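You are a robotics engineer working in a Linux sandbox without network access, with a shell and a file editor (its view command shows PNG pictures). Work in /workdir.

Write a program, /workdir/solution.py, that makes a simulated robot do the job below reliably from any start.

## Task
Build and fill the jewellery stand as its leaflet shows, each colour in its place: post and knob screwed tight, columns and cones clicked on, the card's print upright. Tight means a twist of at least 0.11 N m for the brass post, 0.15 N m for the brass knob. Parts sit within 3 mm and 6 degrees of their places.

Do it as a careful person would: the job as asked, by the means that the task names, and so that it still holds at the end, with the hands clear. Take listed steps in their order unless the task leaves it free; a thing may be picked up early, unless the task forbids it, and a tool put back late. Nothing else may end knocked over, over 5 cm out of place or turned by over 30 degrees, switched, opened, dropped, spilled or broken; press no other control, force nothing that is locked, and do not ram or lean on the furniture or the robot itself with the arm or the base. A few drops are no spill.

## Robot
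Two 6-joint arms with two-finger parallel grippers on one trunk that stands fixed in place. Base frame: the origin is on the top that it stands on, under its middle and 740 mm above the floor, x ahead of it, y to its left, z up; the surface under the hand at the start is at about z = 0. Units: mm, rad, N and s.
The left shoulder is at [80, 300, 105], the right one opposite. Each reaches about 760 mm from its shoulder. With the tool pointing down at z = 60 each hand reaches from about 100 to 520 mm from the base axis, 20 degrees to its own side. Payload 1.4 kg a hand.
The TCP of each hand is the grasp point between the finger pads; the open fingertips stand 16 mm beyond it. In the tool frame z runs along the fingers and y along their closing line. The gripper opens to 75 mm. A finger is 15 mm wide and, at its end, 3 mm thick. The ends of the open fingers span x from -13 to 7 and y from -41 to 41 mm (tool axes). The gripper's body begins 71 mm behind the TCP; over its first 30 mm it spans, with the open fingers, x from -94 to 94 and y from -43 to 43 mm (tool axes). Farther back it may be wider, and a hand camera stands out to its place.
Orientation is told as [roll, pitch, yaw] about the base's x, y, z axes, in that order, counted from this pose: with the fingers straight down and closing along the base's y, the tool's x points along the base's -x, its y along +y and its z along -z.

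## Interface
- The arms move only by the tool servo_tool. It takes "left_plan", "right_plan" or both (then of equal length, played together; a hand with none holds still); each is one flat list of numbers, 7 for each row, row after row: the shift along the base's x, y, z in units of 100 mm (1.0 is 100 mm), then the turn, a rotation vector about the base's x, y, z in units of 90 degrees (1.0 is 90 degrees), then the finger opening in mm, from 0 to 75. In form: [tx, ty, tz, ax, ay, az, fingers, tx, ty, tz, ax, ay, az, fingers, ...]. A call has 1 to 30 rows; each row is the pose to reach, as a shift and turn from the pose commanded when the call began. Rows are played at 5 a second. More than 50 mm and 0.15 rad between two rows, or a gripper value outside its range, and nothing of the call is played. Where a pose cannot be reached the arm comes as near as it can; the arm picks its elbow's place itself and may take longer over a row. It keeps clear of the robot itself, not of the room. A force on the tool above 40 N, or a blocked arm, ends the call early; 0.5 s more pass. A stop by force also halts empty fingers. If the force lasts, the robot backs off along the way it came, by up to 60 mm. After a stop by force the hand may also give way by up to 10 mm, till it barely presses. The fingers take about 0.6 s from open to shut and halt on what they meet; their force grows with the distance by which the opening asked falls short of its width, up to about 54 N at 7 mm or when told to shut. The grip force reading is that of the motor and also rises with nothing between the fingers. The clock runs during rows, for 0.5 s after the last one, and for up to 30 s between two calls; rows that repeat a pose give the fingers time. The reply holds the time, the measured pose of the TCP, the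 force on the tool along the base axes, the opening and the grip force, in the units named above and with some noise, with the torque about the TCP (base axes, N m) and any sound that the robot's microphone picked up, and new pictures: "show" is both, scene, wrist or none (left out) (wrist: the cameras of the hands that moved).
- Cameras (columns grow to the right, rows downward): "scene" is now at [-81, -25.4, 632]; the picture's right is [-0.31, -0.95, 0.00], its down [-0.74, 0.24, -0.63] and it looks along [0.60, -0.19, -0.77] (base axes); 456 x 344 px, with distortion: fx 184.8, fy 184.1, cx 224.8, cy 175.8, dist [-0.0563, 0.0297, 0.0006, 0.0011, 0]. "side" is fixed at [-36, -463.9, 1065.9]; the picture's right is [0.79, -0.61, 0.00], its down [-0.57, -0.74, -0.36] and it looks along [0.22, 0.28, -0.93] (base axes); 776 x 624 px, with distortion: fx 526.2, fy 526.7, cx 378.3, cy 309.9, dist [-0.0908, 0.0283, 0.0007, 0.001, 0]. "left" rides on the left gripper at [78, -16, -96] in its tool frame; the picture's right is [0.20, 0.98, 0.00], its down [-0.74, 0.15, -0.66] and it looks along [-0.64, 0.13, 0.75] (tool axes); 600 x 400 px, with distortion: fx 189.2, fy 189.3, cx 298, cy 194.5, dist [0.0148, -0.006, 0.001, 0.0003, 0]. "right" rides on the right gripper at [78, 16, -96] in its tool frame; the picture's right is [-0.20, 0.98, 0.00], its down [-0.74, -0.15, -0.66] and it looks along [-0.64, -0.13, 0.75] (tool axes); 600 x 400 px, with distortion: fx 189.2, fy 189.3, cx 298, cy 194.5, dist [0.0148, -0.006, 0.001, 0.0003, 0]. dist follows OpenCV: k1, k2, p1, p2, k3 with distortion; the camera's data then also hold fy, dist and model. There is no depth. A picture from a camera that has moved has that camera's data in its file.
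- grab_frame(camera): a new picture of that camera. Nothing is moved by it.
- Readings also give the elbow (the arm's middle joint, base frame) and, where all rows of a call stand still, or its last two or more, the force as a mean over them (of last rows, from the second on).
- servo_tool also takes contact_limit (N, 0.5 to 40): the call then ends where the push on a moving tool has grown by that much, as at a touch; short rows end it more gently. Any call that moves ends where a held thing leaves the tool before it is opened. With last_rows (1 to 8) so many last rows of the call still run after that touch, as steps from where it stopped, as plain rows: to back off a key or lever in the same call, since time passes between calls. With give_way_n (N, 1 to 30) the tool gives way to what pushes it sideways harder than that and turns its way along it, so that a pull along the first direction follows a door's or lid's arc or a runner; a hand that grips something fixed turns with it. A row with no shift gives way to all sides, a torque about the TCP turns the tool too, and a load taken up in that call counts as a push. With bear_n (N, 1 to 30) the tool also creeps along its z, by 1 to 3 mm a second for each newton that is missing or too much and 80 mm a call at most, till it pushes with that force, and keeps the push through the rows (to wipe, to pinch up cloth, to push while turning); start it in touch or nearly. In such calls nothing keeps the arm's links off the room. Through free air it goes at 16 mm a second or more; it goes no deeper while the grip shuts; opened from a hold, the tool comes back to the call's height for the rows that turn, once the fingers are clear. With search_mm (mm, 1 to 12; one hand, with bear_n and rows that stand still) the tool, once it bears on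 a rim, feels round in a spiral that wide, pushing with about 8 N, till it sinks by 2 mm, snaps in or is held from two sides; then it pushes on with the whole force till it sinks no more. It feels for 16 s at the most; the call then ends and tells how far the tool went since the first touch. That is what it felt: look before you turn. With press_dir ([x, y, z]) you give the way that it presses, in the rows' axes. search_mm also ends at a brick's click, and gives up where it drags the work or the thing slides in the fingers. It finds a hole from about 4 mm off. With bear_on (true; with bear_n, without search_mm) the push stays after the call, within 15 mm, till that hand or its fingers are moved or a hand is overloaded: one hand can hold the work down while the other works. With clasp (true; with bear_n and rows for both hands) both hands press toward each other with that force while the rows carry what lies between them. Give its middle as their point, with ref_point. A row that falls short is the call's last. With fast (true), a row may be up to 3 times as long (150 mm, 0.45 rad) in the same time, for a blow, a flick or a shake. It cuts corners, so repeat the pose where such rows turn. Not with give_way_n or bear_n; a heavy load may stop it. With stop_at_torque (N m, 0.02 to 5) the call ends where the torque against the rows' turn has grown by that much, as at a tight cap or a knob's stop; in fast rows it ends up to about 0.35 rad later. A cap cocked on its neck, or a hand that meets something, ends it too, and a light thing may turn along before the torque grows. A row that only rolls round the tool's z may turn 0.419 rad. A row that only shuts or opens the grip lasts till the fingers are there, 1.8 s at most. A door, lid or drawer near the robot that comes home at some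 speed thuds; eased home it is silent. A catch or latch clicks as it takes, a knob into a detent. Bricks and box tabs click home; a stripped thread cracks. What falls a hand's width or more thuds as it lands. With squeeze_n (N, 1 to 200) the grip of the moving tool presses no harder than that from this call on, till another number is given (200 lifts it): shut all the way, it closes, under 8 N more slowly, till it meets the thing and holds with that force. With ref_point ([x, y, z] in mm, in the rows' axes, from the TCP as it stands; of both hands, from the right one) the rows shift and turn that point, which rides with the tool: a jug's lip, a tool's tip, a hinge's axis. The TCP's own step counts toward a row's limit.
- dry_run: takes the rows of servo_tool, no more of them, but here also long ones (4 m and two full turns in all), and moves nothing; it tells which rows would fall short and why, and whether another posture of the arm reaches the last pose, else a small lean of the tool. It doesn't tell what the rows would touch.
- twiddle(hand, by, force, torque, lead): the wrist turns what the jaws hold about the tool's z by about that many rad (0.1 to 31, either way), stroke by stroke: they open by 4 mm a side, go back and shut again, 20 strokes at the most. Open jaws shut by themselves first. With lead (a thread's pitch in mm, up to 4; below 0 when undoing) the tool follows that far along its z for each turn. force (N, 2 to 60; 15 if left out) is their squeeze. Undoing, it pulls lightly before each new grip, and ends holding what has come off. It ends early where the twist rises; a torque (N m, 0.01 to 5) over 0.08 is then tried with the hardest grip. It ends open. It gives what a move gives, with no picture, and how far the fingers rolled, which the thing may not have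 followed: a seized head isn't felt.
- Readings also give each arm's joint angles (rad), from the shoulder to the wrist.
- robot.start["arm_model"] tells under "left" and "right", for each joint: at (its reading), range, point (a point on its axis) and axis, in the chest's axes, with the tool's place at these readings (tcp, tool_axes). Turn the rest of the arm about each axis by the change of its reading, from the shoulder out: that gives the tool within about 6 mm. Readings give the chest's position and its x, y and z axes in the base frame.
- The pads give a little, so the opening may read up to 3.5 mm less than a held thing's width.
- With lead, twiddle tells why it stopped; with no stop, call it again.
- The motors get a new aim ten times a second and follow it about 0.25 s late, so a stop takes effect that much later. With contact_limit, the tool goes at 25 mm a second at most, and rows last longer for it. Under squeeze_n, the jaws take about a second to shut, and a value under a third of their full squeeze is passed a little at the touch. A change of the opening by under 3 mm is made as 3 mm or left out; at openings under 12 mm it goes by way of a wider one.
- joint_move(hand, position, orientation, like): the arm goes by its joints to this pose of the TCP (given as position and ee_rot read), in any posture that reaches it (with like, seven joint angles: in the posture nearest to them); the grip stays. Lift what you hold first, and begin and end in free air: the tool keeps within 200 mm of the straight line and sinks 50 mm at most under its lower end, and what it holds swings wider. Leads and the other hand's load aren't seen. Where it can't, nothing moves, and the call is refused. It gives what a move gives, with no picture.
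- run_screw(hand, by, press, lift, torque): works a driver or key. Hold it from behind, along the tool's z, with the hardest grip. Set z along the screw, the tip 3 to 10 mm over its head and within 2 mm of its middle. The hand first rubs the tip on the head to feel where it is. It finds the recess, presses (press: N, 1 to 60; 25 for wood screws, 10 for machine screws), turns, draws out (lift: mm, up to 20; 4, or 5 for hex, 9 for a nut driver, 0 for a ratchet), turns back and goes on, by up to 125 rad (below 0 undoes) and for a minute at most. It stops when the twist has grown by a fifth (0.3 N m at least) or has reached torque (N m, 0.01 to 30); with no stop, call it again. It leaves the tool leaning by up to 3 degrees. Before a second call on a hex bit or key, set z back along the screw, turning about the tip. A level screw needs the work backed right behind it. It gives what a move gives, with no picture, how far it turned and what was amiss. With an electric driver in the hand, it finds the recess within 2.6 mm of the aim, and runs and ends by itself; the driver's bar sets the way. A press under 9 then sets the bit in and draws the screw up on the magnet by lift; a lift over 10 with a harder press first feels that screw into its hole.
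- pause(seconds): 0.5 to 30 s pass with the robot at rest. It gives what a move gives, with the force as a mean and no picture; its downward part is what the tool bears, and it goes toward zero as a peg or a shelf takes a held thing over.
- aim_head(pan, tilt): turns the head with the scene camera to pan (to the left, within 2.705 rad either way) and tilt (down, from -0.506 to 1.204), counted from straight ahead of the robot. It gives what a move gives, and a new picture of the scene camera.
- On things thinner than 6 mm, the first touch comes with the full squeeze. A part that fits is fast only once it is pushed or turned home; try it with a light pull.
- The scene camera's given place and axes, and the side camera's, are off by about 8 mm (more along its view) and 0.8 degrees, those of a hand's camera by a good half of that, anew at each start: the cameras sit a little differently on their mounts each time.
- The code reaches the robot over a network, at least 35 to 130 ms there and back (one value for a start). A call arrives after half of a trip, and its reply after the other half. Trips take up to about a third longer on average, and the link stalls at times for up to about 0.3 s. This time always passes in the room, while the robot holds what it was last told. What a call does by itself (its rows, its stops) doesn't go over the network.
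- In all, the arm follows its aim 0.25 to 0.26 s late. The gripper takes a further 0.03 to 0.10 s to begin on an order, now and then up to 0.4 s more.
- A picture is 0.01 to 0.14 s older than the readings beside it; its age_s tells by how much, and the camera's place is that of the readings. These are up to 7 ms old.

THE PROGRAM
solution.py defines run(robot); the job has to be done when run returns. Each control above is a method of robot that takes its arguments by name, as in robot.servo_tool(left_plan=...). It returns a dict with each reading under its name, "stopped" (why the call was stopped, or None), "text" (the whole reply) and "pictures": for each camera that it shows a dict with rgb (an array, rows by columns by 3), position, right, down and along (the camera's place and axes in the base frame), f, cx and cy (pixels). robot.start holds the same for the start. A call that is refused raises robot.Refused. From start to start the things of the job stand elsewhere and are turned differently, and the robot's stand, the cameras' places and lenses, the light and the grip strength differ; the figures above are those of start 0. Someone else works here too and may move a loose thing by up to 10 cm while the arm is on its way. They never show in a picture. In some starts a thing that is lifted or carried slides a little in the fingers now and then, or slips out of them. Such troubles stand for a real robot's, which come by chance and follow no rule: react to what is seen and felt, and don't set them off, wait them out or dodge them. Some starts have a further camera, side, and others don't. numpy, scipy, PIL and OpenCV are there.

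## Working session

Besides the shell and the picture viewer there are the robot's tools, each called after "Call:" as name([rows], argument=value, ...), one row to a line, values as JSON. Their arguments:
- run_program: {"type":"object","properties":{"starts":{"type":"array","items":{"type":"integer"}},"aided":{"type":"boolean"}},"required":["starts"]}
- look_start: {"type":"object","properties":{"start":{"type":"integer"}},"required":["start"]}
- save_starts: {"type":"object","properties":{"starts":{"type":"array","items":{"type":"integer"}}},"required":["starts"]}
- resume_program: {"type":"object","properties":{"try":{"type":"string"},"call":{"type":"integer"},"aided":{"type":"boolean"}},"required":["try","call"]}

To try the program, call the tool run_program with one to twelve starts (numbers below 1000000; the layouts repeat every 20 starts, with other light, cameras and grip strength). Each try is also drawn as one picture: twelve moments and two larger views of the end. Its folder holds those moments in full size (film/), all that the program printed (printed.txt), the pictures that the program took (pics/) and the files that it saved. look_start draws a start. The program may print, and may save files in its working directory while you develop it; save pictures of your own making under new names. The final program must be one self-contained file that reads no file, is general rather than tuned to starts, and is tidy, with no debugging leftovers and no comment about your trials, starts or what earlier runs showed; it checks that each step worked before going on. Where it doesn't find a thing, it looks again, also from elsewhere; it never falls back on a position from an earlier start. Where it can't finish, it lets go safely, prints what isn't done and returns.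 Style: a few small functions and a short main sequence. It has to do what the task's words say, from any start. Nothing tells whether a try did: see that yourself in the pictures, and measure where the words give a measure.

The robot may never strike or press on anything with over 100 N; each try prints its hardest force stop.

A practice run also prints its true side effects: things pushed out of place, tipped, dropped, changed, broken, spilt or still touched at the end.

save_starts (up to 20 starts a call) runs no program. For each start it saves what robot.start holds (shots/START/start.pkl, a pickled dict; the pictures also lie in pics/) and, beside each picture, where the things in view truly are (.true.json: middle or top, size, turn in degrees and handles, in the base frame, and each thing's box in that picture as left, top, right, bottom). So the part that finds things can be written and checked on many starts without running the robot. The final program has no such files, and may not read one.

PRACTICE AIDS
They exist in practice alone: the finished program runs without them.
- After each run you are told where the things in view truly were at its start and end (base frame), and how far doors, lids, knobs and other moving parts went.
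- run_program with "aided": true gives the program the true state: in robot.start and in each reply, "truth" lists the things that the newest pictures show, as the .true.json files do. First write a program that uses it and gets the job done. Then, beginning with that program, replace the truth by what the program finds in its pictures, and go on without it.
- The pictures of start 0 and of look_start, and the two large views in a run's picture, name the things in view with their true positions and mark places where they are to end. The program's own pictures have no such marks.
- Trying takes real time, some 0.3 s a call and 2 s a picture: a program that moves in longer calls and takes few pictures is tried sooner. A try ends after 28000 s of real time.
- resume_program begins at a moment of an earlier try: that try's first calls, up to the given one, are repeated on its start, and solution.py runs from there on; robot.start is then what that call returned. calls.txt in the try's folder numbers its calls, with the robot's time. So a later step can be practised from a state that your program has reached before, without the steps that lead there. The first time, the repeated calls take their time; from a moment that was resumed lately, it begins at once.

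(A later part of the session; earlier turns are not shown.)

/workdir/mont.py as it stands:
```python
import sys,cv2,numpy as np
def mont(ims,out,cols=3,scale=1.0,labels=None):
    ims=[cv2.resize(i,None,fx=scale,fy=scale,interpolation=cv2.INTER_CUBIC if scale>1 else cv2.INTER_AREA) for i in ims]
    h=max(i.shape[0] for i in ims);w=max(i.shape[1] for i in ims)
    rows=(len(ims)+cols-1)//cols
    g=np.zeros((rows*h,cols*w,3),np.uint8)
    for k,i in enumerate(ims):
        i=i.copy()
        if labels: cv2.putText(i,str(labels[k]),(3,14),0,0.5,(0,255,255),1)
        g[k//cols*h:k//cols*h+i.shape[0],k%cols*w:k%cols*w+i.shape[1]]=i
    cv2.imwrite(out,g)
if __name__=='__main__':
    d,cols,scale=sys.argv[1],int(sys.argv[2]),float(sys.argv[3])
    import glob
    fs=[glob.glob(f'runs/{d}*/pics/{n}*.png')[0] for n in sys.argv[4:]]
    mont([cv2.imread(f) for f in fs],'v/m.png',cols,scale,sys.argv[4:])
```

```bash
cd /workdir && cat src/c_vision.py
```

```text
# ---------------------------------------------------------------- pictures

# tint: (hue, half width of its hues, least saturation)
HUES = {"brass": (38, 20, 0.3), "wood": (38, 20, 0.5), "red": (0, 14, 0.5), "yellow": (45, 16, 0.5), "green": (130, 30, 0.3),
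        "blue": (220, 24, 0.35), "purple": (282, 28, 0.3), "pink": (342, 18, 0.33),
        "teal": (172, 30, 0.15)}
# Where shadows mislead, ratios tell more: the weights of the logarithms of red, green and blue, and the least that counts.
RATIOS = {"brass": (vec(0.9, 0.9, -1.8), 0.36), "teal": (vec(-4, 4, 0), -1.5), "mint": (vec(-9, 9, 0), -3)}

# One finger and the gripper's body as convex pieces, in the tool frame; y counts from the pad.
FINGER = [[(6, 0, 16), (6, 2.5, 16), (-8, 0, 14), (-8, 2.5, 14), (8, 0, -15), (8, 6.5, -15), (-30, 0, -15)],
          [(8, 0, -15), (8, 6.5, -15), (-30, 0, -15), (8, 0, -62), (8, 22, -52), (8, 23, -66),
           (-72, 0, -62), (-72, 23, -62)]]
# The mix of red, green and blue that rises most cleanly outward across the edge of a tint.
CHANNELS = {"brass": vec(-0.5, -0.2, 1), "wood": vec(0, 0, 1)}
EDGE_NOISE = 0.7    # pixels by which single edge points scatter
HALO = 0.2          # pixels by which blur makes a whole thing look larger or smaller
BODY = list(itertools.product((7, -80), (-62, 62), (-60, -85)))


def ramp(x, low, high):
    return np.clip((x - low) / (high - low), 0, 1)


def sample(image, pixels):
    flat = np.ascontiguousarray(pixels.reshape(-1, 2), np.float32)
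    padded = np.resize(flat, (-(-len(flat) // 1024) + 1, 1024, 2)) if len(flat) else np.zeros((1, 1, 2), "f")
    values = cv2.remap(image, padded, None, cv2.INTER_LINEAR, borderMode=cv2.BORDER_REPLICATE)
    return values.reshape((-1,) + image.shape[2:])[:len(flat)].reshape(pixels.shape[:-1] + image.shape[2:])


class View:
    """A picture, the pose of its camera, and which of its pixels the hand itself hides."""

    def __init__(self, picture, pose=None):
        given = np.array([picture["right"], picture["down"], picture["along"]]).T
        self.picture, self.pose = picture, pose or (np.array(picture["position"]), rot(rotvec(given)))
        self.rgb = picture["rgb"].astype(np.float32)
        self.free = np.zeros(self.rgb.shape[:2], np.float32)
        self.free[3:-3, 3:-3] = 1
        self.maps = {}

    def pixels(self, local):
        """Pixels of points given in the camera's frame."""
        p = self.picture
        k1, k2, p1, p2 = p["dist"][:4]
        depth = np.maximum(local[..., 2], 1e-3)
        x, y = local[..., 0] / depth, local[..., 1] / depth
        r2 = np.minimum(x * x + y * y, 4.5)
        k = 1 + k1 * r2 + k2 * r2 * r2
        u = p["f"] * (x * k + 2 * p1 * x * y + p2 * (r2 + 2 * x * x)) + p["cx"]
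        v = p["fy"] * (y * k + p1 * (r2 + 2 * y * y) + 2 * p2 * x * y) + p["cy"]
        return np.where(local[..., 2:] > 10, np.clip(np.stack([u, v], -1), -3000, 3000), -3000)

    def project(self, points, pose=None):
        position, axes = pose or self.pose
        return self.pixels((points - position) @ axes)

    def trace(self, points, normals):
        """Pixels of outline points, and the outline's outward directions there."""
        pixels = self.project(points)
        along = self.project(points + 0.1 * unit(np.cross(normals, points - self.pose[0]))) - pixels
        across = unit(along[:, ::-1] * [1, -1])
        outward = self.project(points + 0.1 * normals) - pixels
        return pixels, across * np.sign((across * outward).sum(1))[:, None]

    def hide_hand(self, mount, opening, margin):
        pieces = [np.array(BODY, float)]
        pieces += [(np.array(piece) + [0, opening / 2, 0]) * [1, s, 1] for piece in FINGER for s in (1, -1)]
        hidden = np.zeros(self.free.shape, np.uint8)
        for piece in pieces:
            cv2.fillConvexPoly(hidden, cv2.convexHull(np.round(self.project(piece, mount)).astype(np.int32)), 1)
        disc = cv2.getStructuringElement(cv2.MORPH_ELLIPSE, (2 * margin + 1,) * 2)
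        self.free[cv2.dilate(hidden, disc) > 0] = 0

    def balanced(self):
        """The smoothed picture with the colour cast of the grey surfaces taken out."""
        rgb = cv2.GaussianBlur(self.rgb, (0, 0), 0.6)
        high, low = rgb.max(2), rgb.min(2)
        grey = (high - low < 0.3 * high) & (high > 90) & (high < 235)
        cast = np.median(rgb[grey], 0) if grey.sum() > 500 else np.ones(3, np.float32)
        return rgb * (cast.mean() / cast)

    def likeness(self, tint):
        """A map that steps up by about 1 where a thing of this tint begins."""
        if tint not in self.maps:
            hue, saturation, value = cv2.split(cv2.cvtColor(self.balanced, cv2.COLOR_RGB2HSV))
            if tint in HUES:
                middle, width, least = HUES[tint]
                off = np.abs((hue - middle + 180) % 360 - 180)
                like = ramp(-off, -width - 8, -width) * ramp(saturation, 0.6 * least, 1.2 * least) * ramp(value, 12, 28)
            elif tint == "mint":
                like = ramp(-saturation * (hue > 90), -0.5, -0.4)
            elif tint == "light":
                like = 4.0 * np.log(value + 15) - 3 * ramp(saturation, 0.3, 0.5)
            elif tint == "black":
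                like = -2.0 * np.log(np.minimum(value, 125) + 8)
            else:
                like = -3.0 * np.log(value + 15)
            if tint in RATIOS:
                weights, least = RATIOS[tint]
                like = np.clip(np.log(self.balanced + 10) @ weights - max(least, 0), min(least, 0), 2 * like)
            self.maps[tint] = like.astype(np.float32)
        return self.maps[tint]

    def contrast(self, tint, pixels, outward, gap):
        """How well the picture shows an edge of this tint within gap pixels: from 0 to 1, 0 where hidden."""
        if (tint, gap) not in self.maps:
            self.maps[tint, gap] = cv2.GaussianBlur(self.likeness(tint), (0, 0), 0.4 * gap)
        like = self.maps[tint, gap]
        inner, outer = pixels - gap * outward, pixels + gap * outward
        step = np.clip(sample(like, inner) - sample(like, outer), -0.3, 1)
        return step * sample(self.free, inner) * sample(self.free, outer)

    def edges(self, tint, pixels, outward, reach):
        """The nearest edges of this tint across an outline: their pixels, and weights from 0 to 1."""
        offsets = np.arange(-reach - 2, reach + 2.1, 0.5)
        line = pixels[:, None] + offsets[:, None] * outward[:, None]
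        sideways = 0.8 * outward[:, None, ::-1] * [1, -1]
        rgb, like = (sum(sample(image, line + k * sideways) for k in (-1, 0, 1)) / 3
                     for image in (self.rgb, self.likeness(tint)))
        change = 0.6 * (rgb[:, 6:-2] - rgb[:, 2:-6]) + 0.4 * (rgb[:, 7:-1] - rgb[:, 1:-7])
        strength = change @ CHANNELS[tint] if tint in CHANNELS else np.linalg.norm(change, axis=2)
        step = np.minimum(np.maximum(like[:, :-8], like[:, 2:-6]) - like[:, 8:], 1)
        peak = np.zeros(strength.shape, bool)
        peak[:, 1:-1] = (strength[:, 1:-1] >= strength[:, :-2]) & (strength[:, 1:-1] > strength[:, 2:])
        offsets = offsets[4:-4]
        quality = peak * ramp(step, 0.15, 0.6) * ramp(strength, 3, 12)
        score = quality * np.sqrt(np.abs(strength)) * np.exp(-0.8 * (offsets / reach) ** 2)
        rows, best = np.arange(len(pixels)), np.clip(score.argmax(1), 1, len(offsets) - 2)
        before, top, after = (strength[rows, best + k] for k in (-1, 0, 1))
        shift = offsets[best] + 0.25 * np.clip((after - before) / np.maximum(2 * top - before - after, 1e-6), -1, 1)
        found = pixels + shift[:, None] * outward
        return found, quality[rows, best] * (sample(self.free, found) > 0.9)


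def open_outline(view, thing, others=(), step=1.5):
    """The part of a thing's outline that is in the picture, neither hidden nor set off against its own tint."""
    eye = view.pose[0]
    points, normals = thing.outline(eye, step)
    nearest, alike = np.full(len(points), np.inf), np.zeros(len(points), bool)
    for other in others:
        if other is not thing and other.tint and other.may_hide(eye, thing):
            depth = other.depth(eye, points)
            alike[depth < nearest] = other.tint == thing.tint
            nearest = np.minimum(nearest, depth)
    keep = (sample(view.free, view.project(points)) > 0.9) & (nearest > 0.98) & ~alike
    return points[keep], normals[keep]


def spread(*sigmas):
    return np.diag(np.square(sigmas))


def seek(view, pieces, pose, doubt, gaps=(6, 4, 2.5, 1.5), trials=1200):
    """Random search, within the covariance doubt, for the change of pose that shows the pieces best."""
    root, best, rng = np.linalg.cholesky(doubt), np.zeros(6), np.random.default_rng(0)
    for stage, gap in enumerate(gaps):
        now = nudged(pose, best)
        changes = rng.normal(size=(trials, 6)) @ root.T * 0.45 ** stage
        changes[0], score = 0, 0
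        turns = about(2, changes[:, 5]) @ about(1, changes[:, 4]) @ about(0, changes[:, 3])
        for piece in pieces:
            points, normals = piece.carried(now).outline(view.pose[0], max(2, piece.shape.radius / 12))
            moved = (points - now[0]) @ turns.transpose(0, 2, 1) + now[0] + changes[:, None, :3]
            step = view.contrast(piece.tint, view.project(moved), view.trace(points, normals)[1], gap)
            score = score + step.sum(1) / np.sqrt(len(points) + 1)
        best = difference(nudged(now, changes[np.argmax(score)]), pose)
    return best


class Fit:
    """Lays the outlines of pieces, given in the frame pose, onto the edges of a picture.

    doubt is the covariance of pose. The result has the new pose, its change and its doubt, and for
    each piece how many of its points were open to view and how many of them match.
    """

    def __init__(self, view, pieces, pose, doubt, others=(), reaches=(5, 3, 2), start=None):
        state = np.r_[np.zeros(6) if start is None else start, np.zeros(len(pieces))]
        prior = block_diag(np.linalg.inv(doubt), np.eye(len(pieces)) / HALO ** 2)
        for reach in reaches:
            self.pose = nudged(pose, state[:6])
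            things, rows = [piece.carried(self.pose) for piece in pieces], []
            for thing in things:
                points, normals = open_outline(view, thing, things + list(others), thing.shape.step)
                pixels, outward = view.trace(points, normals)
                rows.append((points, outward) + view.edges(thing.tint, pixels, outward, reach))
            points, outward, found, weights = (np.concatenate(column) for column in zip(*rows))
            local = apply(inverse(self.pose), points)
            push = np.stack([((view.project(points + 0.01 * e) - view.project(points)) * outward).sum(1)
                             for e in EYE], 1) / 0.01
            counts = [len(row[0]) for row in rows]
            J = np.c_[push, np.cross(points - self.pose[0], push), np.repeat(np.eye(len(pieces)), counts, 0)]
            for _ in range(4):
                miss = ((view.project(apply(self.pose, local)) - found) * outward).sum(1) + J[:, 6:] @ state[6:]
                w = weights / (1 + (4 * miss / reach) ** 2) / EDGE_NOISE ** 2
                posterior = np.linalg.inv(J.T @ (J * w[:, None]) + prior)
                state = state - posterior @ (J.T @ (w * miss) + prior @ state)
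                self.change, self.doubt, self.pose = state[:6], posterior[:6, :6], nudged(pose, state[:6])
        self.halo = state[6:] #D
        matches = np.split((np.abs(miss) < 0.9) & (weights > 0.3), np.cumsum(counts)[:-1])
        self.open, self.matched = np.array(counts), np.array([m.sum() for m in matches])
        self.share = self.matched.sum() / max(self.open.sum(), 1)
        pixels_a_point = pieces[0].shape.step * view.picture["f"] / np.linalg.norm(self.pose[0] - view.pose[0])
        self.evidence = (self.matched.sum() - 0.5 * self.open.sum()) * pixels_a_point


def locate(view, pieces, pose, doubt, others=()):
    """The best of fits that begin at the pose, where a search around it ends, and nearer and farther than those."""
    fit = Fit(view, pieces, pose, doubt, others)
    ray = np.r_[unit(pose[0] - view.pose[0]), 0, 0, 0]
    ray /= np.sqrt(ray @ np.linalg.solve(doubt, ray))
    for shift in (None, 1.2, -1.2):
        if fit.share < 0.9:
            start = seek(view, pieces, pose, doubt) if shift is None else fit.change + shift * ray
            other = Fit(view, pieces, pose, doubt, others, start=start, reaches=(5, 3, 2) if shift is None else (2, 2, 2))
            fit = other if other.matched.sum() > 1.04 * fit.matched.sum() + 2 else fit
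    return fit


def share_in_view(view, thing, others):
    return len(open_outline(view, thing, others)[0]) / max(len(thing.outline(view.pose[0])[0]), 1)


def scan(view, thing, low, high, yaws=(0,), count=4):
    """The likeliest poses of a thing that stands between two corners on the table."""
    fine = float(np.clip(thing.shape.radius / 9, 2.5, 8))
    offsets = np.array([(x, y, 0) for x in np.arange(-7.5, 8) * fine for y in np.arange(-7.5, 8) * fine])
    found, like, eye = [], view.likeness(thing.tint), view.pose[0]
    for x, y in itertools.product(*(np.arange(a + 8 * fine, b + 8 * fine, 16 * fine) for a, b in zip(low, high))):
        middle = vec(x, y, thing.pose[0][2])
        pixels = view.project(level(middle) + offsets * 1.3 + UP * thing.middle[2])
        free = sample(view.free, pixels) > 0.9
        if free.mean() < 0.2 or np.linalg.norm(middle - eye) > 2.5 * eye[2] + 100:
            continue
        if thing.tint != "light" and np.ptp(sample(like, pixels[free])) < 0.3:
            continue
        for yaw in yaws:
            pose = (middle - about(2, yaw) @ level(thing.middle), about(2, yaw) @ thing.pose[1])
            points, normals = thing.at(pose).outline(eye, max(3, thing.shape.radius / 7))
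            steps = view.contrast(thing.tint, view.project(points + offsets[:, None]), view.trace(points, normals)[1], 1.6)
            scores = steps.mean(1)
            found.append((scores.max(), (pose[0] + offsets[scores.argmax()], pose[1])))
    best = []
    for score, pose in sorted(found, key=lambda f: -f[0]):
        if score > 0.12 and all(np.linalg.norm(pose[0] - other[0]) > thing.shape.radius / 2 for other in best):
            best.append(pose)
    return best[:count]
```

```bash
cd /workdir && cat src/a_geom.py | sed -n 1,125p; cat an7.py | head -40; ls -la runs/033_start64/views.pkl; nproc
```

```text
"""Builds and fills the jewellery stand.

The arms' readings are a few degrees off, so each arm first calibrates itself
against the marble base. Every part is then found, gripped and set down by
fitting its known outline to the pictures of the hand camera.
Lengths are in mm, angles in rad. A pose is (position, rotation matrix).
"""
import contextlib
import functools
import itertools

import cv2
import numpy as np
from scipy.linalg import block_diag
from scipy.spatial.transform import Rotation

UP = np.array([0.0, 0.0, 1.0])
EYE = np.eye(3)
ORIGIN = (np.zeros(3), EYE)


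class Trouble(Exception):
    """A step did not work."""


# ---------------------------------------------------------------- geometry

def vec(*values):
    return np.array(values, float)


def unit(v):
    return v / (np.linalg.norm(v, axis=-1, keepdims=True) + 1e-12)


def rot(rotvec):
    return cv2.Rodrigues(np.asarray(rotvec, float))[0]


def rotvec(R):
    return Rotation.from_matrix(R).as_rotvec()


def about(axis, angle):
    """Rotation matrices about coordinate axis 0, 1 or 2, for an angle or an array of them."""
    c, s = np.cos(angle), np.sin(angle)
    i, j = (axis + 1) % 3, (axis + 2) % 3
    R = np.zeros(np.shape(angle) + (3, 3))
    R[..., axis, axis] = 1
    R[..., i, i], R[..., j, j], R[..., j, i], R[..., i, j] = c, c, s, -s
    return R


def wrap(angle):
    return (angle + np.pi) % (2 * np.pi) - np.pi


def compose(a, b):
    return a[0] + a[1] @ b[0], a[1] @ b[1]


def inverse(a):
    return -a[1].T @ a[0], a[1].T


def apply(pose, points):
    return np.asarray(points, float) @ pose[1].T + pose[0]


def nudged(pose, change):
    """The pose shifted by change[:3] and turned about its own origin by change[3:]."""
    return pose[0] + change[:3], rot(change[3:]) @ pose[1]


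def difference(a, b):
    return np.r_[a[0] - b[0], rotvec(a[1] @ b[1].T)]


def slopes(function, size, step=1e-5):
    """Jacobian of a function at the zero vector of this size."""
    at_zero = function(np.zeros(size))
    return np.array([(function(e * step) - at_zero) / step for e in np.eye(size)]).T


def lifted(pose, height):
    return pose[0] + UP * height, pose[1]


def over(pose, rise):
    """From where the hand comes down to this pose, or these: straight, or from the front if it leans far back."""
    x = pose[1][..., 0]
    return pose[0] + rise * (UP - 0.5 * level(x) * (x[..., 2:] > 0.6)), pose[1]


def level(v):
    return v * [1, 1, 0]


def stacked(poses):
    return tuple(np.array(column) for column in zip(*poses))


def yaw_of(R):
    return np.arctan2(R[1, 0], R[0, 0])


def hand_axes(yaw, lean):
    """Tool axes with the camera behind the fingers as seen along yaw, the fingertips leaning forward."""
    return about(2, yaw) @ about(1, np.pi - np.asarray(lean))


def heading(R):
    """Yaw and lean of tool axes."""
    return np.arctan2(-R[0, 1], R[1, 1]), np.arctan2(-R[2, 0], -R[2, 2])
import pickle #D
np.set_printoptions(precision=1, suppress=True, linewidth=200, legacy='1.25') #D
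def say(*a): print(*a, file=open('dbg.txt', 'a')) #D
SC = vec(1, 1, 1, 1e3, 1e3, 1e3) #D
def brief(r, s='right'): return 't%.0f F%s M%s w%.1f f%.0f %s' % (r['time'], r[s+'_force'], r[s+'_moment'], r[s+'_grip_width'], r[s+'_grip_force'], ' '.join(l for l in r['text'].split('\n') if not l.startswith(('left_', 'right_', 'chest', 'head', 'time')) and 'allow a turn' not in l)[:200]) #D
def flat(x): return ('T', x.name, [k for k, v in globals().items() if v is x.shape][:1], x.tint, x.pose) if isinstance(x, Thing) else [flat(y) for y in x] if isinstance(x, list) else x #D
def keep(tag, view, **k): pickle.dump((tag, view.arm.reply['time'], {**view.picture, 'rgb': cv2.imencode('.png', view.picture['rgb'])[1]}, view.pose, cv2.imencode('.png', np.uint8(view.free))[1], {n: flat(x) for n, x in k.items()}), open('views.pkl', 'ab')) #D
import re,sys,glob,numpy as np
np.set_printoptions(precision=2,suppress=True,linewidth=200)
rows=[];names=[]
num=lambda s:[float(x) for x in re.findall(r'-?\d+\.?\d*',s)]
for f in sorted(sum((glob.glob(f'runs/{r}_start*/dbg.txt') for r in sys.argv[1:]),[])):
    L=open(f).read().split('\n')
    for i,l in enumerate(L):
        if l.startswith('put '): name=l.split()[1]
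        if l.startswith('  second'):
            a=num(l); sec=np.array(a[:3]); felt,yaw=a[3:5]
            laid=next(num(x)[:3] for x in L[i::-1] if x.startswith('  laid'))
            c=next(num(x)[:3] for x in L[i:] if x.startswith('  centred'))
            ps=[]
            for x in L[i:]:
                if x.startswith(('pick','put')): break
                if x.startswith('  placed'): ps.append(num(x))
            if not ps: continue
            ps=np.array(ps); p=np.average(ps[:,2:4],0,ps[:,0]+1e-3)
            R=np.array([[np.cos(yaw),np.sin(yaw)],[-np.sin(yaw),np.cos(yaw)]])
            by=-np.pi/2; Rb=np.array([[np.cos(by),np.sin(by)],[-np.sin(by),np.cos(by)]])
            cm=R@Rb@np.array(c[:2])
            rows.append((felt,*sec,*(R@p),*cm,c[2],*(R@Rb@laid[:2]))); names.append(name)
A=np.array(rows); names=np.array(names)
felt,sx,sy,sz,px,py,cx,cy,cz,lx,ly=A.T
H=np.array([names==n for n in 'red blue yellow white green purple'.split()],float).T
def reg(tag,y,*xs):
    X=np.c_[(H,)+xs]; c=np.linalg.lstsq(X,y,rcond=None)[0]; print(tag,c,'sd %.2f'%(y-X@c).std())
print(len(A),'raw',px.std(),py.std(), 'r>2',(np.hypot(px,py)>2).mean(),'r>2.5',(np.hypot(px,py)>2.5).mean())
reg('fwd',px)
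reg('fwd cx',px,cx)
reg('fwd cx felt2',px,cx,felt-sz)
reg('fwd cx felt sz',px,cx,felt,sz)
reg('fwd cx sx',px,cx,sx)
reg('fwd cx sx felt',px,cx,sx,felt)
reg('fwd cx sx felt sz',px,cx,sx,felt,sz)
reg('fwd all',px,cx,sx,felt,sz,cz,lx,cy,sy)
reg('lat',py)
reg('lat cy',py,cy)
reg('lat all',py,cy,sy,sx,felt,sz,cx,ly)
for n in 'red blue yellow white green purple'.split():
-rw-r--r-- 1 agent agent 39752688 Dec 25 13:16 runs/033_start64/views.pkl
2
```

```bash
cd /workdir && cat src/b_shapes.py
```

```text
# ---------------------------------------------------------------- the kit

class Lathe:
    """A round part: its profile and that of its bore, each as (radius, height) from the foot up."""

    def __init__(self, profile, bore=()):
        self.profile, self.bore, self.step = np.array(profile, float), np.reshape(bore, (-1, 2)), 1.5
        self.radius, self.height = self.profile.max(0)
        self.walls = np.array([(*a, *b) for a, b in zip(self.profile, self.profile[1:]) if b[1] > a[1]])

    def depth(self, eye, points, grow=0.0):
        """After how many lengths the rays from the eye to the points meet the part (in its own frame); inf if never."""
        (x, y, z), (dx, dy, dz), (r0, z0, r1, z1) = eye, (points - eye + 1e-9).T[..., None], self.walls.T
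        slope = (r1 - r0) / (z1 - z0)
        r, dr = r0 + grow + slope * (z - z0), slope * dz
        a, b, c = dx * dx + dy * dy - dr * dr, x * dx + y * dy - r * dr, x * x + y * y - r * r
        first, last = np.sort([(z0 - z) / dz, (z1 - z) / dz], 0)
        square = b * b - a * c
        side = np.where(square > 0, (-b - np.sqrt(np.abs(square))) / a, np.inf)
        t = np.where((a * first + 2 * b) * first + c <= 0, first, side)
        t = np.where((t >= first) & (t <= last) & (t > 0), t, np.inf).min(1)
        across = (self.bore[:, 1] - z) / dz
        through = (np.hypot(x + across * dx, y + across * dy) <= self.bore[:, 0] - grow).all(1) & bool(self.bore.size)
        return np.where(through, np.inf, t)

    def distance(self, points):
        rho, z = np.hypot(points[..., :1], points[..., 1:2]), points[..., 2:]
        radii, levels = self.profile.T
        aside = np.maximum(rho - np.maximum(radii[1:], radii[:-1]), 0)
        return np.hypot(aside, np.maximum(np.maximum(levels[:-1] - z, z - levels[1:]), 0)).min(-1)

    def balls(self):
        """Small balls (x, y, z, radius) that stand for its surface."""
        a = np.linspace(0, 2 * np.pi, 4 * (2 + int(self.radius / 15)), endpoint=False)
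        rims = np.vstack([np.linspace(wall[:2], wall[2:], 2 + int((wall[3] - wall[1]) / 14)) for wall in self.walls])
        return np.vstack([np.c_[r * np.cos(a), r * np.sin(a), z + 0 * a, 0 * a] for r, z in rims])

    def outline(self, eye, step=1.5):
        """Points of the outline seen from the eye, and their outward normals; but for a bored part's glossy underside."""
        facing, away = np.arctan2(eye[1], eye[0]), np.hypot(eye[0], eye[1])
        points, tangents = [], []
        for r, z in np.vstack([self.profile, self.bore]):
            a = facing + np.linspace(0, 2 * np.pi, max(10 if r > 5 or not self.bore.size else 40, int(2 * np.pi * r / step)), endpoint=False)
            points.append(np.c_[r * np.cos(a), r * np.sin(a), z + 0 * a])
            tangents.append(np.c_[-np.sin(a), np.cos(a), 0 * a])
        for (r0, z0), (r1, z1) in zip(self.profile, self.profile[1:]):
            slope = (r1 - r0) / max(z1 - z0, 1e-6)
            reach, n = r0 + slope * (eye[2] - z0), int((z1 - z0) / step)
            if n and abs(reach) < away:
                z = z0 + (z1 - z0) * (np.arange(n) + 0.5) / n
                r = r0 + slope * (z - z0)
                for a in facing + np.arccos(reach / away) * vec(1, -1):
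                    points.append(np.c_[r * np.cos(a), r * np.sin(a), z])
                    tangents.append(np.tile([slope * np.cos(a), slope * np.sin(a), 1], (n, 1)))
        points = np.vstack(points)
        normals = unit(np.cross(points - eye, np.vstack(tangents)))
        ahead, behind = (self.depth(eye, points + s * normals) < np.inf for s in (0.25, -0.25))
        normals[ahead] *= -1
        mirroring = bool(self.bore.size) & (np.hypot(*points.T[:2]) > max(self.radius - 3.5, 20)) & (normals[:, 2] < -0.3)
        mirroring &= (normals * points)[:, :2].sum(1) > 0
        keep = (ahead != behind) & ~mirroring
        return points[keep], normals[keep]


class Block:
    """A box standing on its foot, with chamfers along its top and bottom."""

    def __init__(self, length, width, low, high, chamfer=0.0):
        self.half, self.low, self.height, self.chamfer = vec(length, width) / 2, low, high, chamfer
        self.radius, self.step = np.linalg.norm(self.half), max(1.5, length / 100)

    def distance(self, points):
        inside = np.clip(points, np.r_[-self.half, self.low], np.r_[self.half, self.height])
        return np.linalg.norm(points - inside, axis=-1)

    def balls(self):
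        xs = np.linspace(-self.half[0], self.half[0], 7)
        return np.array(list(itertools.product(xs, [0], np.linspace(self.low, self.height, 4), [self.half[1]])))

    def depth(self, eye, points, grow=0.0):
        ray = points - eye + 1e-9
        a = (np.r_[-self.half - grow, self.low] - eye) / ray
        b = (np.r_[self.half + grow, self.height + grow] - eye) / ray
        enter, leave = np.minimum(a, b).max(1), np.maximum(a, b).min(1)
        return np.where((enter < leave) & (leave > 0), enter, np.inf)

    def outline(self, eye, step=1.5):
        c, points, normals = self.chamfer, [], []
        for axis, sign in itertools.product((0, 1), (1, -1)):
            out, along, half = sign * EYE[axis], EYE[1 - axis], self.half[axis]
            corners = np.array([(half - c, self.low), (half, self.low + c),
                                (half, self.height - c), (half - c, self.height)])
            d, z = corners[np.argmax((corners[:, 0] - eye @ out) / (eye[2] - corners[:, 1]))]
            end = self.half[1 - axis] - 2 * c - 1
            line = d * out + z * UP + np.arange(-end, end, step)[:, None] * along
            normal = unit(np.cross(line - eye, along))
            points.append(line)
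            normals.append(normal * np.sign(normal @ out)[:, None])
        for corner in itertools.product((1, -1), (1, -1)):
            z = np.arange(self.low + c + 1, self.height - c - 1, step)
            line = np.c_[np.tile(self.half * corner, (len(z), 1)), z]
            normal = unit(np.cross(line - eye, UP))
            normal *= np.sign(normal[:, :2] @ (self.half * corner))[:, None]
            free = self.depth(eye, line + 0.25 * normal) == np.inf
            points.append(line[free])
            normals.append(normal[free])
        return np.vstack(points), np.vstack(normals)


class Jaws:
    """The edges of the fingers that a hand camera sees, in the tool frame."""
    radius, height, step = 60, 0, 1.5
    # from, to, the stretch between them that is used, outward; y counts from the pad
    EDGES = [((7.81, 1.02, 16), (7.98, 6.48, -14.87), (0.15, 0.8, 10), (0, 1, 0)),
             ((7.98, 6.48, -14.87), (8.14, 21.88, -52.25), (0.15, 0.9, 20), (0, 1, 0)),
             ((-5.19, -1.15, 10.54), (-40.49, 1.05, -28.96), (0.2, 1, 20), (0, -1, 0)),
             ((4.8, 0.8, 16), (4.8, 1, 16), (0, 1, 3), (1, 0, 1))]

    def __init__(self, opening):
        self.opening = opening

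    def outline(self, eye, step=None):
        points, normals = [], []
        for (a, b, stretch, outward), mirror in itertools.product(self.EDGES, (vec(1, 1, 1), vec(1, -1, 1))):
            a, b = (mirror * (vec(0, self.opening / 2, 0) + end) for end in (a, b))
            points.append(a + np.linspace(*stretch)[:, None] * (b - a))
            normal = unit(np.cross(points[-1] - eye, b - a))
            normals.append(normal * np.sign(normal @ (mirror * outward))[:, None])
        return np.vstack(points), np.vstack(normals)


TOP = 18.0
SLAB = Block(299.6, 169.6, 2, TOP, 2)
SLOT = Block(67.5, 13.7, 0, 11.4)
BIG_PEG = Lathe([(5.7, 0), (5.7, 17.8), (4, 19.5)])
SMALL_PEG = Lathe([(3.75, 0), (3.75, 7.9)])
STUD = Lathe([(2.95, 0), (2.95, 10.1), (2.6, 10.4)])
POST = Lathe([(10.7, 0), (10.7, 22), (7.35, 22), (7.35, 85.3), (10.55, 85.3), (10.55, 90.3), (2.65, 90.3), (2.65, 104.2)])
DISH = Lathe([(34.1, 0), (34.4, 4), (36.4, 14.2), (35.6, 15.2)], [(4.1, 0), (4.1, 2.3)])
KNOB = Lathe([(7.6, 0), (7.6, 16.8), (11.3, 16.8), (12.35, 19), (12.35, 29.6), (11.5, 30.5)])
COLUMN = Lathe([(24.7, 0), (24.7, 69), (19, 81.5)])
CONE = Lathe([(13.7, 0), (13.7, 10.5), (6.7, 10.5), (6.7, 29), (2.7, 44)])
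BANGLE = Lathe([(32.9, 0), (34.2, 3), (35, 8), (34.2, 13), (32.9, 16)], [(29.6, 0), (28.4, 3), (28, 8), (28.4, 13), (29.6, 16)])
RING = Lathe([(10.8, 0), (11.55, 2.5), (11.55, 7.5), (10.8, 10)], [(9.8, 0), (8.1, 2.5), (8.1, 7.5), (9.8, 10)])
CARD, CARD_TITLE = Block(60, 3, 0, 45), 34.5    # and how high its title is printed
BOARD = Block(92, 112, 0, 7.5)
LEAFLET = Block(418, 297, 0, 3)
# The tilts at which the parts can rest after a fall, and those from which a search for a leaning part sets out.
TILTS = {POST: [1.57], DISH: [1.4, np.pi], KNOB: [1.4, np.pi], COLUMN: [1.57, np.pi], BANGLE: [1.57], CONE: [1.89], RING: [1.57]}
ASLANT = {POST: [1.3, 1.85], DISH: [0.4, 2.7], KNOB: [0.8, 2.1], COLUMN: [1.1, 2], BANGLE: [0.4], CONE: [1.2, 2.4], RING: [0.7]}

# Places on the base, in its own frame: x to the right, y to the back.
POST_PLACE = vec(0, 40, TOP)
COLUMN_PLACES = [vec(-100, 35, TOP), vec(100, 35, TOP)]
CONE_PLACES = [vec(-110, -50, TOP), vec(-55, -50, TOP), vec(0, -50, TOP)]
CARD_PLACE = vec(95, -55, TOP)


class Thing:
    """A shape of some tint at a pose."""

    def __init__(self, name, shape, tint, position=(0, 0, 0), axes=EYE):
        self.name, self.shape, self.tint = name, shape, tint
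        self.pose = (np.array(position, float), axes)

    def at(self, pose):
        return Thing(self.name, self.shape, self.tint, *pose)

    def carried(self, frame):
        """This thing, given in a frame, as it stands where that frame is given."""
        return self.at(compose(frame, self.pose))

    def outline(self, eye, step=1.5):
        points, normals = self.shape.outline(apply(inverse(self.pose), eye), step)
        return apply(self.pose, points), normals @ self.pose[1].T

    def depth(self, eye, points):
        back = inverse(self.pose)
        return self.shape.depth(apply(back, eye), apply(back, points), 1.2)

    def may_hide(self, eye, other):
        """A quick test whether the two can overlap as seen from the eye."""
        rays = [t.middle - eye for t in (self, other)]
        sizes = [np.hypot(t.shape.radius, t.shape.height / 2) + 3 for t in (self, other)]
        wide = sum(np.arcsin(min(1, size / np.linalg.norm(ray))) for size, ray in zip(sizes, rays))
        return np.arccos(min(1, unit(rays[0]) @ unit(rays[1]))) < wide

    def distance(self, points):
        return self.shape.distance(apply(inverse(self.pose), points))

    @property
    def balls(self):
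        balls = self.shape.balls()
        return np.c_[apply(self.pose, balls[:, :3]), balls[:, 3]]

    @property
    def top(self):
        return self.balls[:, 2].max()

    @property
    def bottom(self):
        return self.balls[:, 2].min()

    @property
    def middle(self):
        return apply(self.pose, UP * self.shape.height / 2)

    @property
    def tilt(self):
        return np.arccos(np.clip(self.pose[1][2, 2], -1, 1))

    @property
    def fallen(self):
        return self.tilt > 0.25

    def doubt(self, sideways, upward, tilt, turn):
        """The covariance of its pose, if its middle may be shifted and it may be turned about that by so much."""
        lever = np.eye(6)
        lever[:3, 3:] = np.cross(EYE, self.pose[0] - self.middle).T
        return lever @ spread(sideways, sideways, upward, tilt, tilt, turn) @ lever.T

    def resting(self, tilt, floor):
        """This thing at a tilt on a floor of this height."""
        tilted = self.at((np.zeros(3), about(1, tilt)))
        return self.at(lifted(tilted.pose, floor - tilted.bottom))


class Part:
    """A loose thing, or several that stand together, and where it was last seen."""

    def __init__(self, *pieces, pose=None):
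        self.pieces, self.pose, self.found = list(pieces), pose, pose is not None
        self.dropped, self.pinned, self.phantoms = False, False, []
        self.origin = None    # the pose from which it was last taken

    def piece(self, name):
        return next((piece for piece in self.pieces if piece.name == name), None)

    def things(self):
        return [piece.carried(self.pose) for piece in self.pieces] if self.pose else []

    def pin(self, pose):
        """Notes a pose that is known from what holds the part, so that its outline need not be seen."""
        self.pose, self.found, self.dropped, self.pinned = pose, True, False, True

    def lose(self):
        self.found, self.dropped, self.pinned = False, self.dropped or bool(self.origin), False
        self.phantoms.append(self.pose[0])


def bare_base():
    """The pieces of the empty base, in its own frame."""
    pegs = [(BIG_PEG, p) for p in COLUMN_PLACES] + [(SMALL_PEG, p) for p in CONE_PLACES] + [(STUD, POST_PLACE)]
    return [Thing("slab", SLAB, "light"), Thing("slot", SLOT, "brass", CARD_PLACE)] + [
        Thing("peg", shape, "brass", place) for shape, place in pegs]


def kit():
    """The loose parts, the more telling ones first."""
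    holder = Part(Thing("holder", BOARD, "wood"), Thing("post", POST, "brass", (0, 31, 8)),
                  Thing("card", CARD, "light", (0, -35, 8)))
    things = [Thing("column", COLUMN, "black")] * 2 + [Thing("dish", DISH, "mint")] + [Thing("cone", CONE, "black")] * 3
    things += [Thing(tint + " bangle", BANGLE, tint) for tint in ("red", "blue", "yellow", "green", "purple")]
    things += [Thing("white bangle", BANGLE, "light"), Thing("knob", KNOB, "brass"), Thing("gold ring", RING, "brass"),
               Thing("pink ring", RING, "pink"), Thing("teal ring", RING, "teal")]
    return [holder] + [Part(thing) for thing in things]
```

```bash
cd /workdir && grep -ln "views.pkl" *.py | head; grep -n "def " vw.py 2>/dev/null; for f in $(grep -ln "views.pkl" *.py | grep -v "lib.py\|solution.py\|x7.py" | head -3); do echo "== $f"; head -40 $f; done
```

```text
cardt.py
cardu.py
cardv.py
lib.py
lib_015.py
solution.py
t9.py
vw.py
x1.py
4:def unflat(x):
9:def views(run, n, tags=None, names=None, limit=10**6, close=False):
22:def crop(v, sets, z=4, size=110, at=None, gain=1.0):
33:def show(V, z=4, size=110, cols=3, fit=True):
== cardt.py
import pickle
from lib import *
np.set_printoptions(precision=2)
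tiles=[]
for name,pic,pose,base in pickle.load(open('cardviews.pkl','rb')):
    view=View(pic,pose)
    slants=np.arange(-0.2,0.201,0.01)
    s,z,x=np.meshgrid(slants,np.arange(14,48,0.5),np.arange(-24,25.),indexing='ij')
    pts=CARD_PLACE+np.stack([x,0*x-1.5,z+s*x],-1)
    g=np.log(sample(view.rgb[...,1]+10,view.project(apply(base,pts))))
    sc=np.diff(g.mean(2)).std(1)
    print(name,'%.2f'%slants[sc.argmax()],'%.3f %.2f'%(sc.max(),sc.max()/np.median(sc)))
    z,x=np.meshgrid(np.arange(56,-2,-0.4),np.arange(-38,38,0.4),indexing='ij')
    t=np.uint8(sample(view.rgb,view.project(apply(base,CARD_PLACE+np.stack([x,0*x-1.5,z],-1)))))[...,::-1].copy()
    cv2.putText(t,name[-3:]+' %.2f'%slants[sc.argmax()],(2,12),0,0.45,(0,255,0)); tiles.append(t)
cv2.imwrite('v/m.png',np.vstack([np.hstack(tiles[i:i+6]) for i in range(0,30,6)]))
== cardu.py
import pickle
from lib import *
np.set_printoptions(precision=2,linewidth=250)
for name,pic,pose,base in pickle.load(open('cardviews.pkl','rb')):
    view=View(pic,pose)
    z,x=np.meshgrid(np.arange(14,42,2.),np.arange(-22,23.),indexing='ij')
    c=np.log(sample(view.rgb,view.project(apply(base,CARD_PLACE+np.stack([x,0*x-1.5,z],-1))))+10).mean(1)
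    r=c@[1,-1.4,0.4]
    print(name,np.round((r-r.min())*100).astype(int),'%.3f'%(r[7:].mean()-r[:7].mean()), 14+2*r.argmax())
== cardv.py
import os,json,glob,pickle
os.environ['OMP_NUM_THREADS']='1'
from vw import *
out=[]
steps=leaflet_steps()
built=bare_base()+[s.piece for s in steps[:-1]]
firm=[p for p in built if p.shape not in (DISH,KNOB,BANGLE,RING,CARD)]
for d in sorted(glob.glob('runs/02[467]_start*')):
    fs=sorted(glob.glob(f'{d}/pics/*right.png'),key=lambda s:int(s.split('/')[-1].split('_')[0]))
    if len(fs)<50: continue
    run,n=d[5:].split('_start')
    last=views(run,n,['placed'],'teal ring')[-1]
    base=compose(last.k['pose'],inverse(steps[-2].piece.pose))
    pic=json.load(open(fs[-1][:-3]+'json')); pic['rgb']=cv2.imread(fs[-1])[...,::-1].copy()
    v=View(pic)
    given=View(last.picture).pose
    v.pose=compose(v.pose,compose(inverse(given),last.pose))
    v.free=last.free
    cover=[p.carried(base) for p in built if p not in firm]+[steps[-1].piece.carried(base)]
    f=locate(v,firm,base,spread(12,12,12,.04,.04,.04),cover)
    f=locate(v,firm,f.pose,spread(4,4,4,.02,.02,.02),[p.carried(f.pose) for p in built if p not in firm]+[steps[-1].piece.carried(f.pose)])
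    print(d,round(f.share,2),f.matched.sum(),flush=True)
    out.append((d[5:],pic,v.pose,f.pose))
pickle.dump(out,open('cardviews.pkl','wb'))
```

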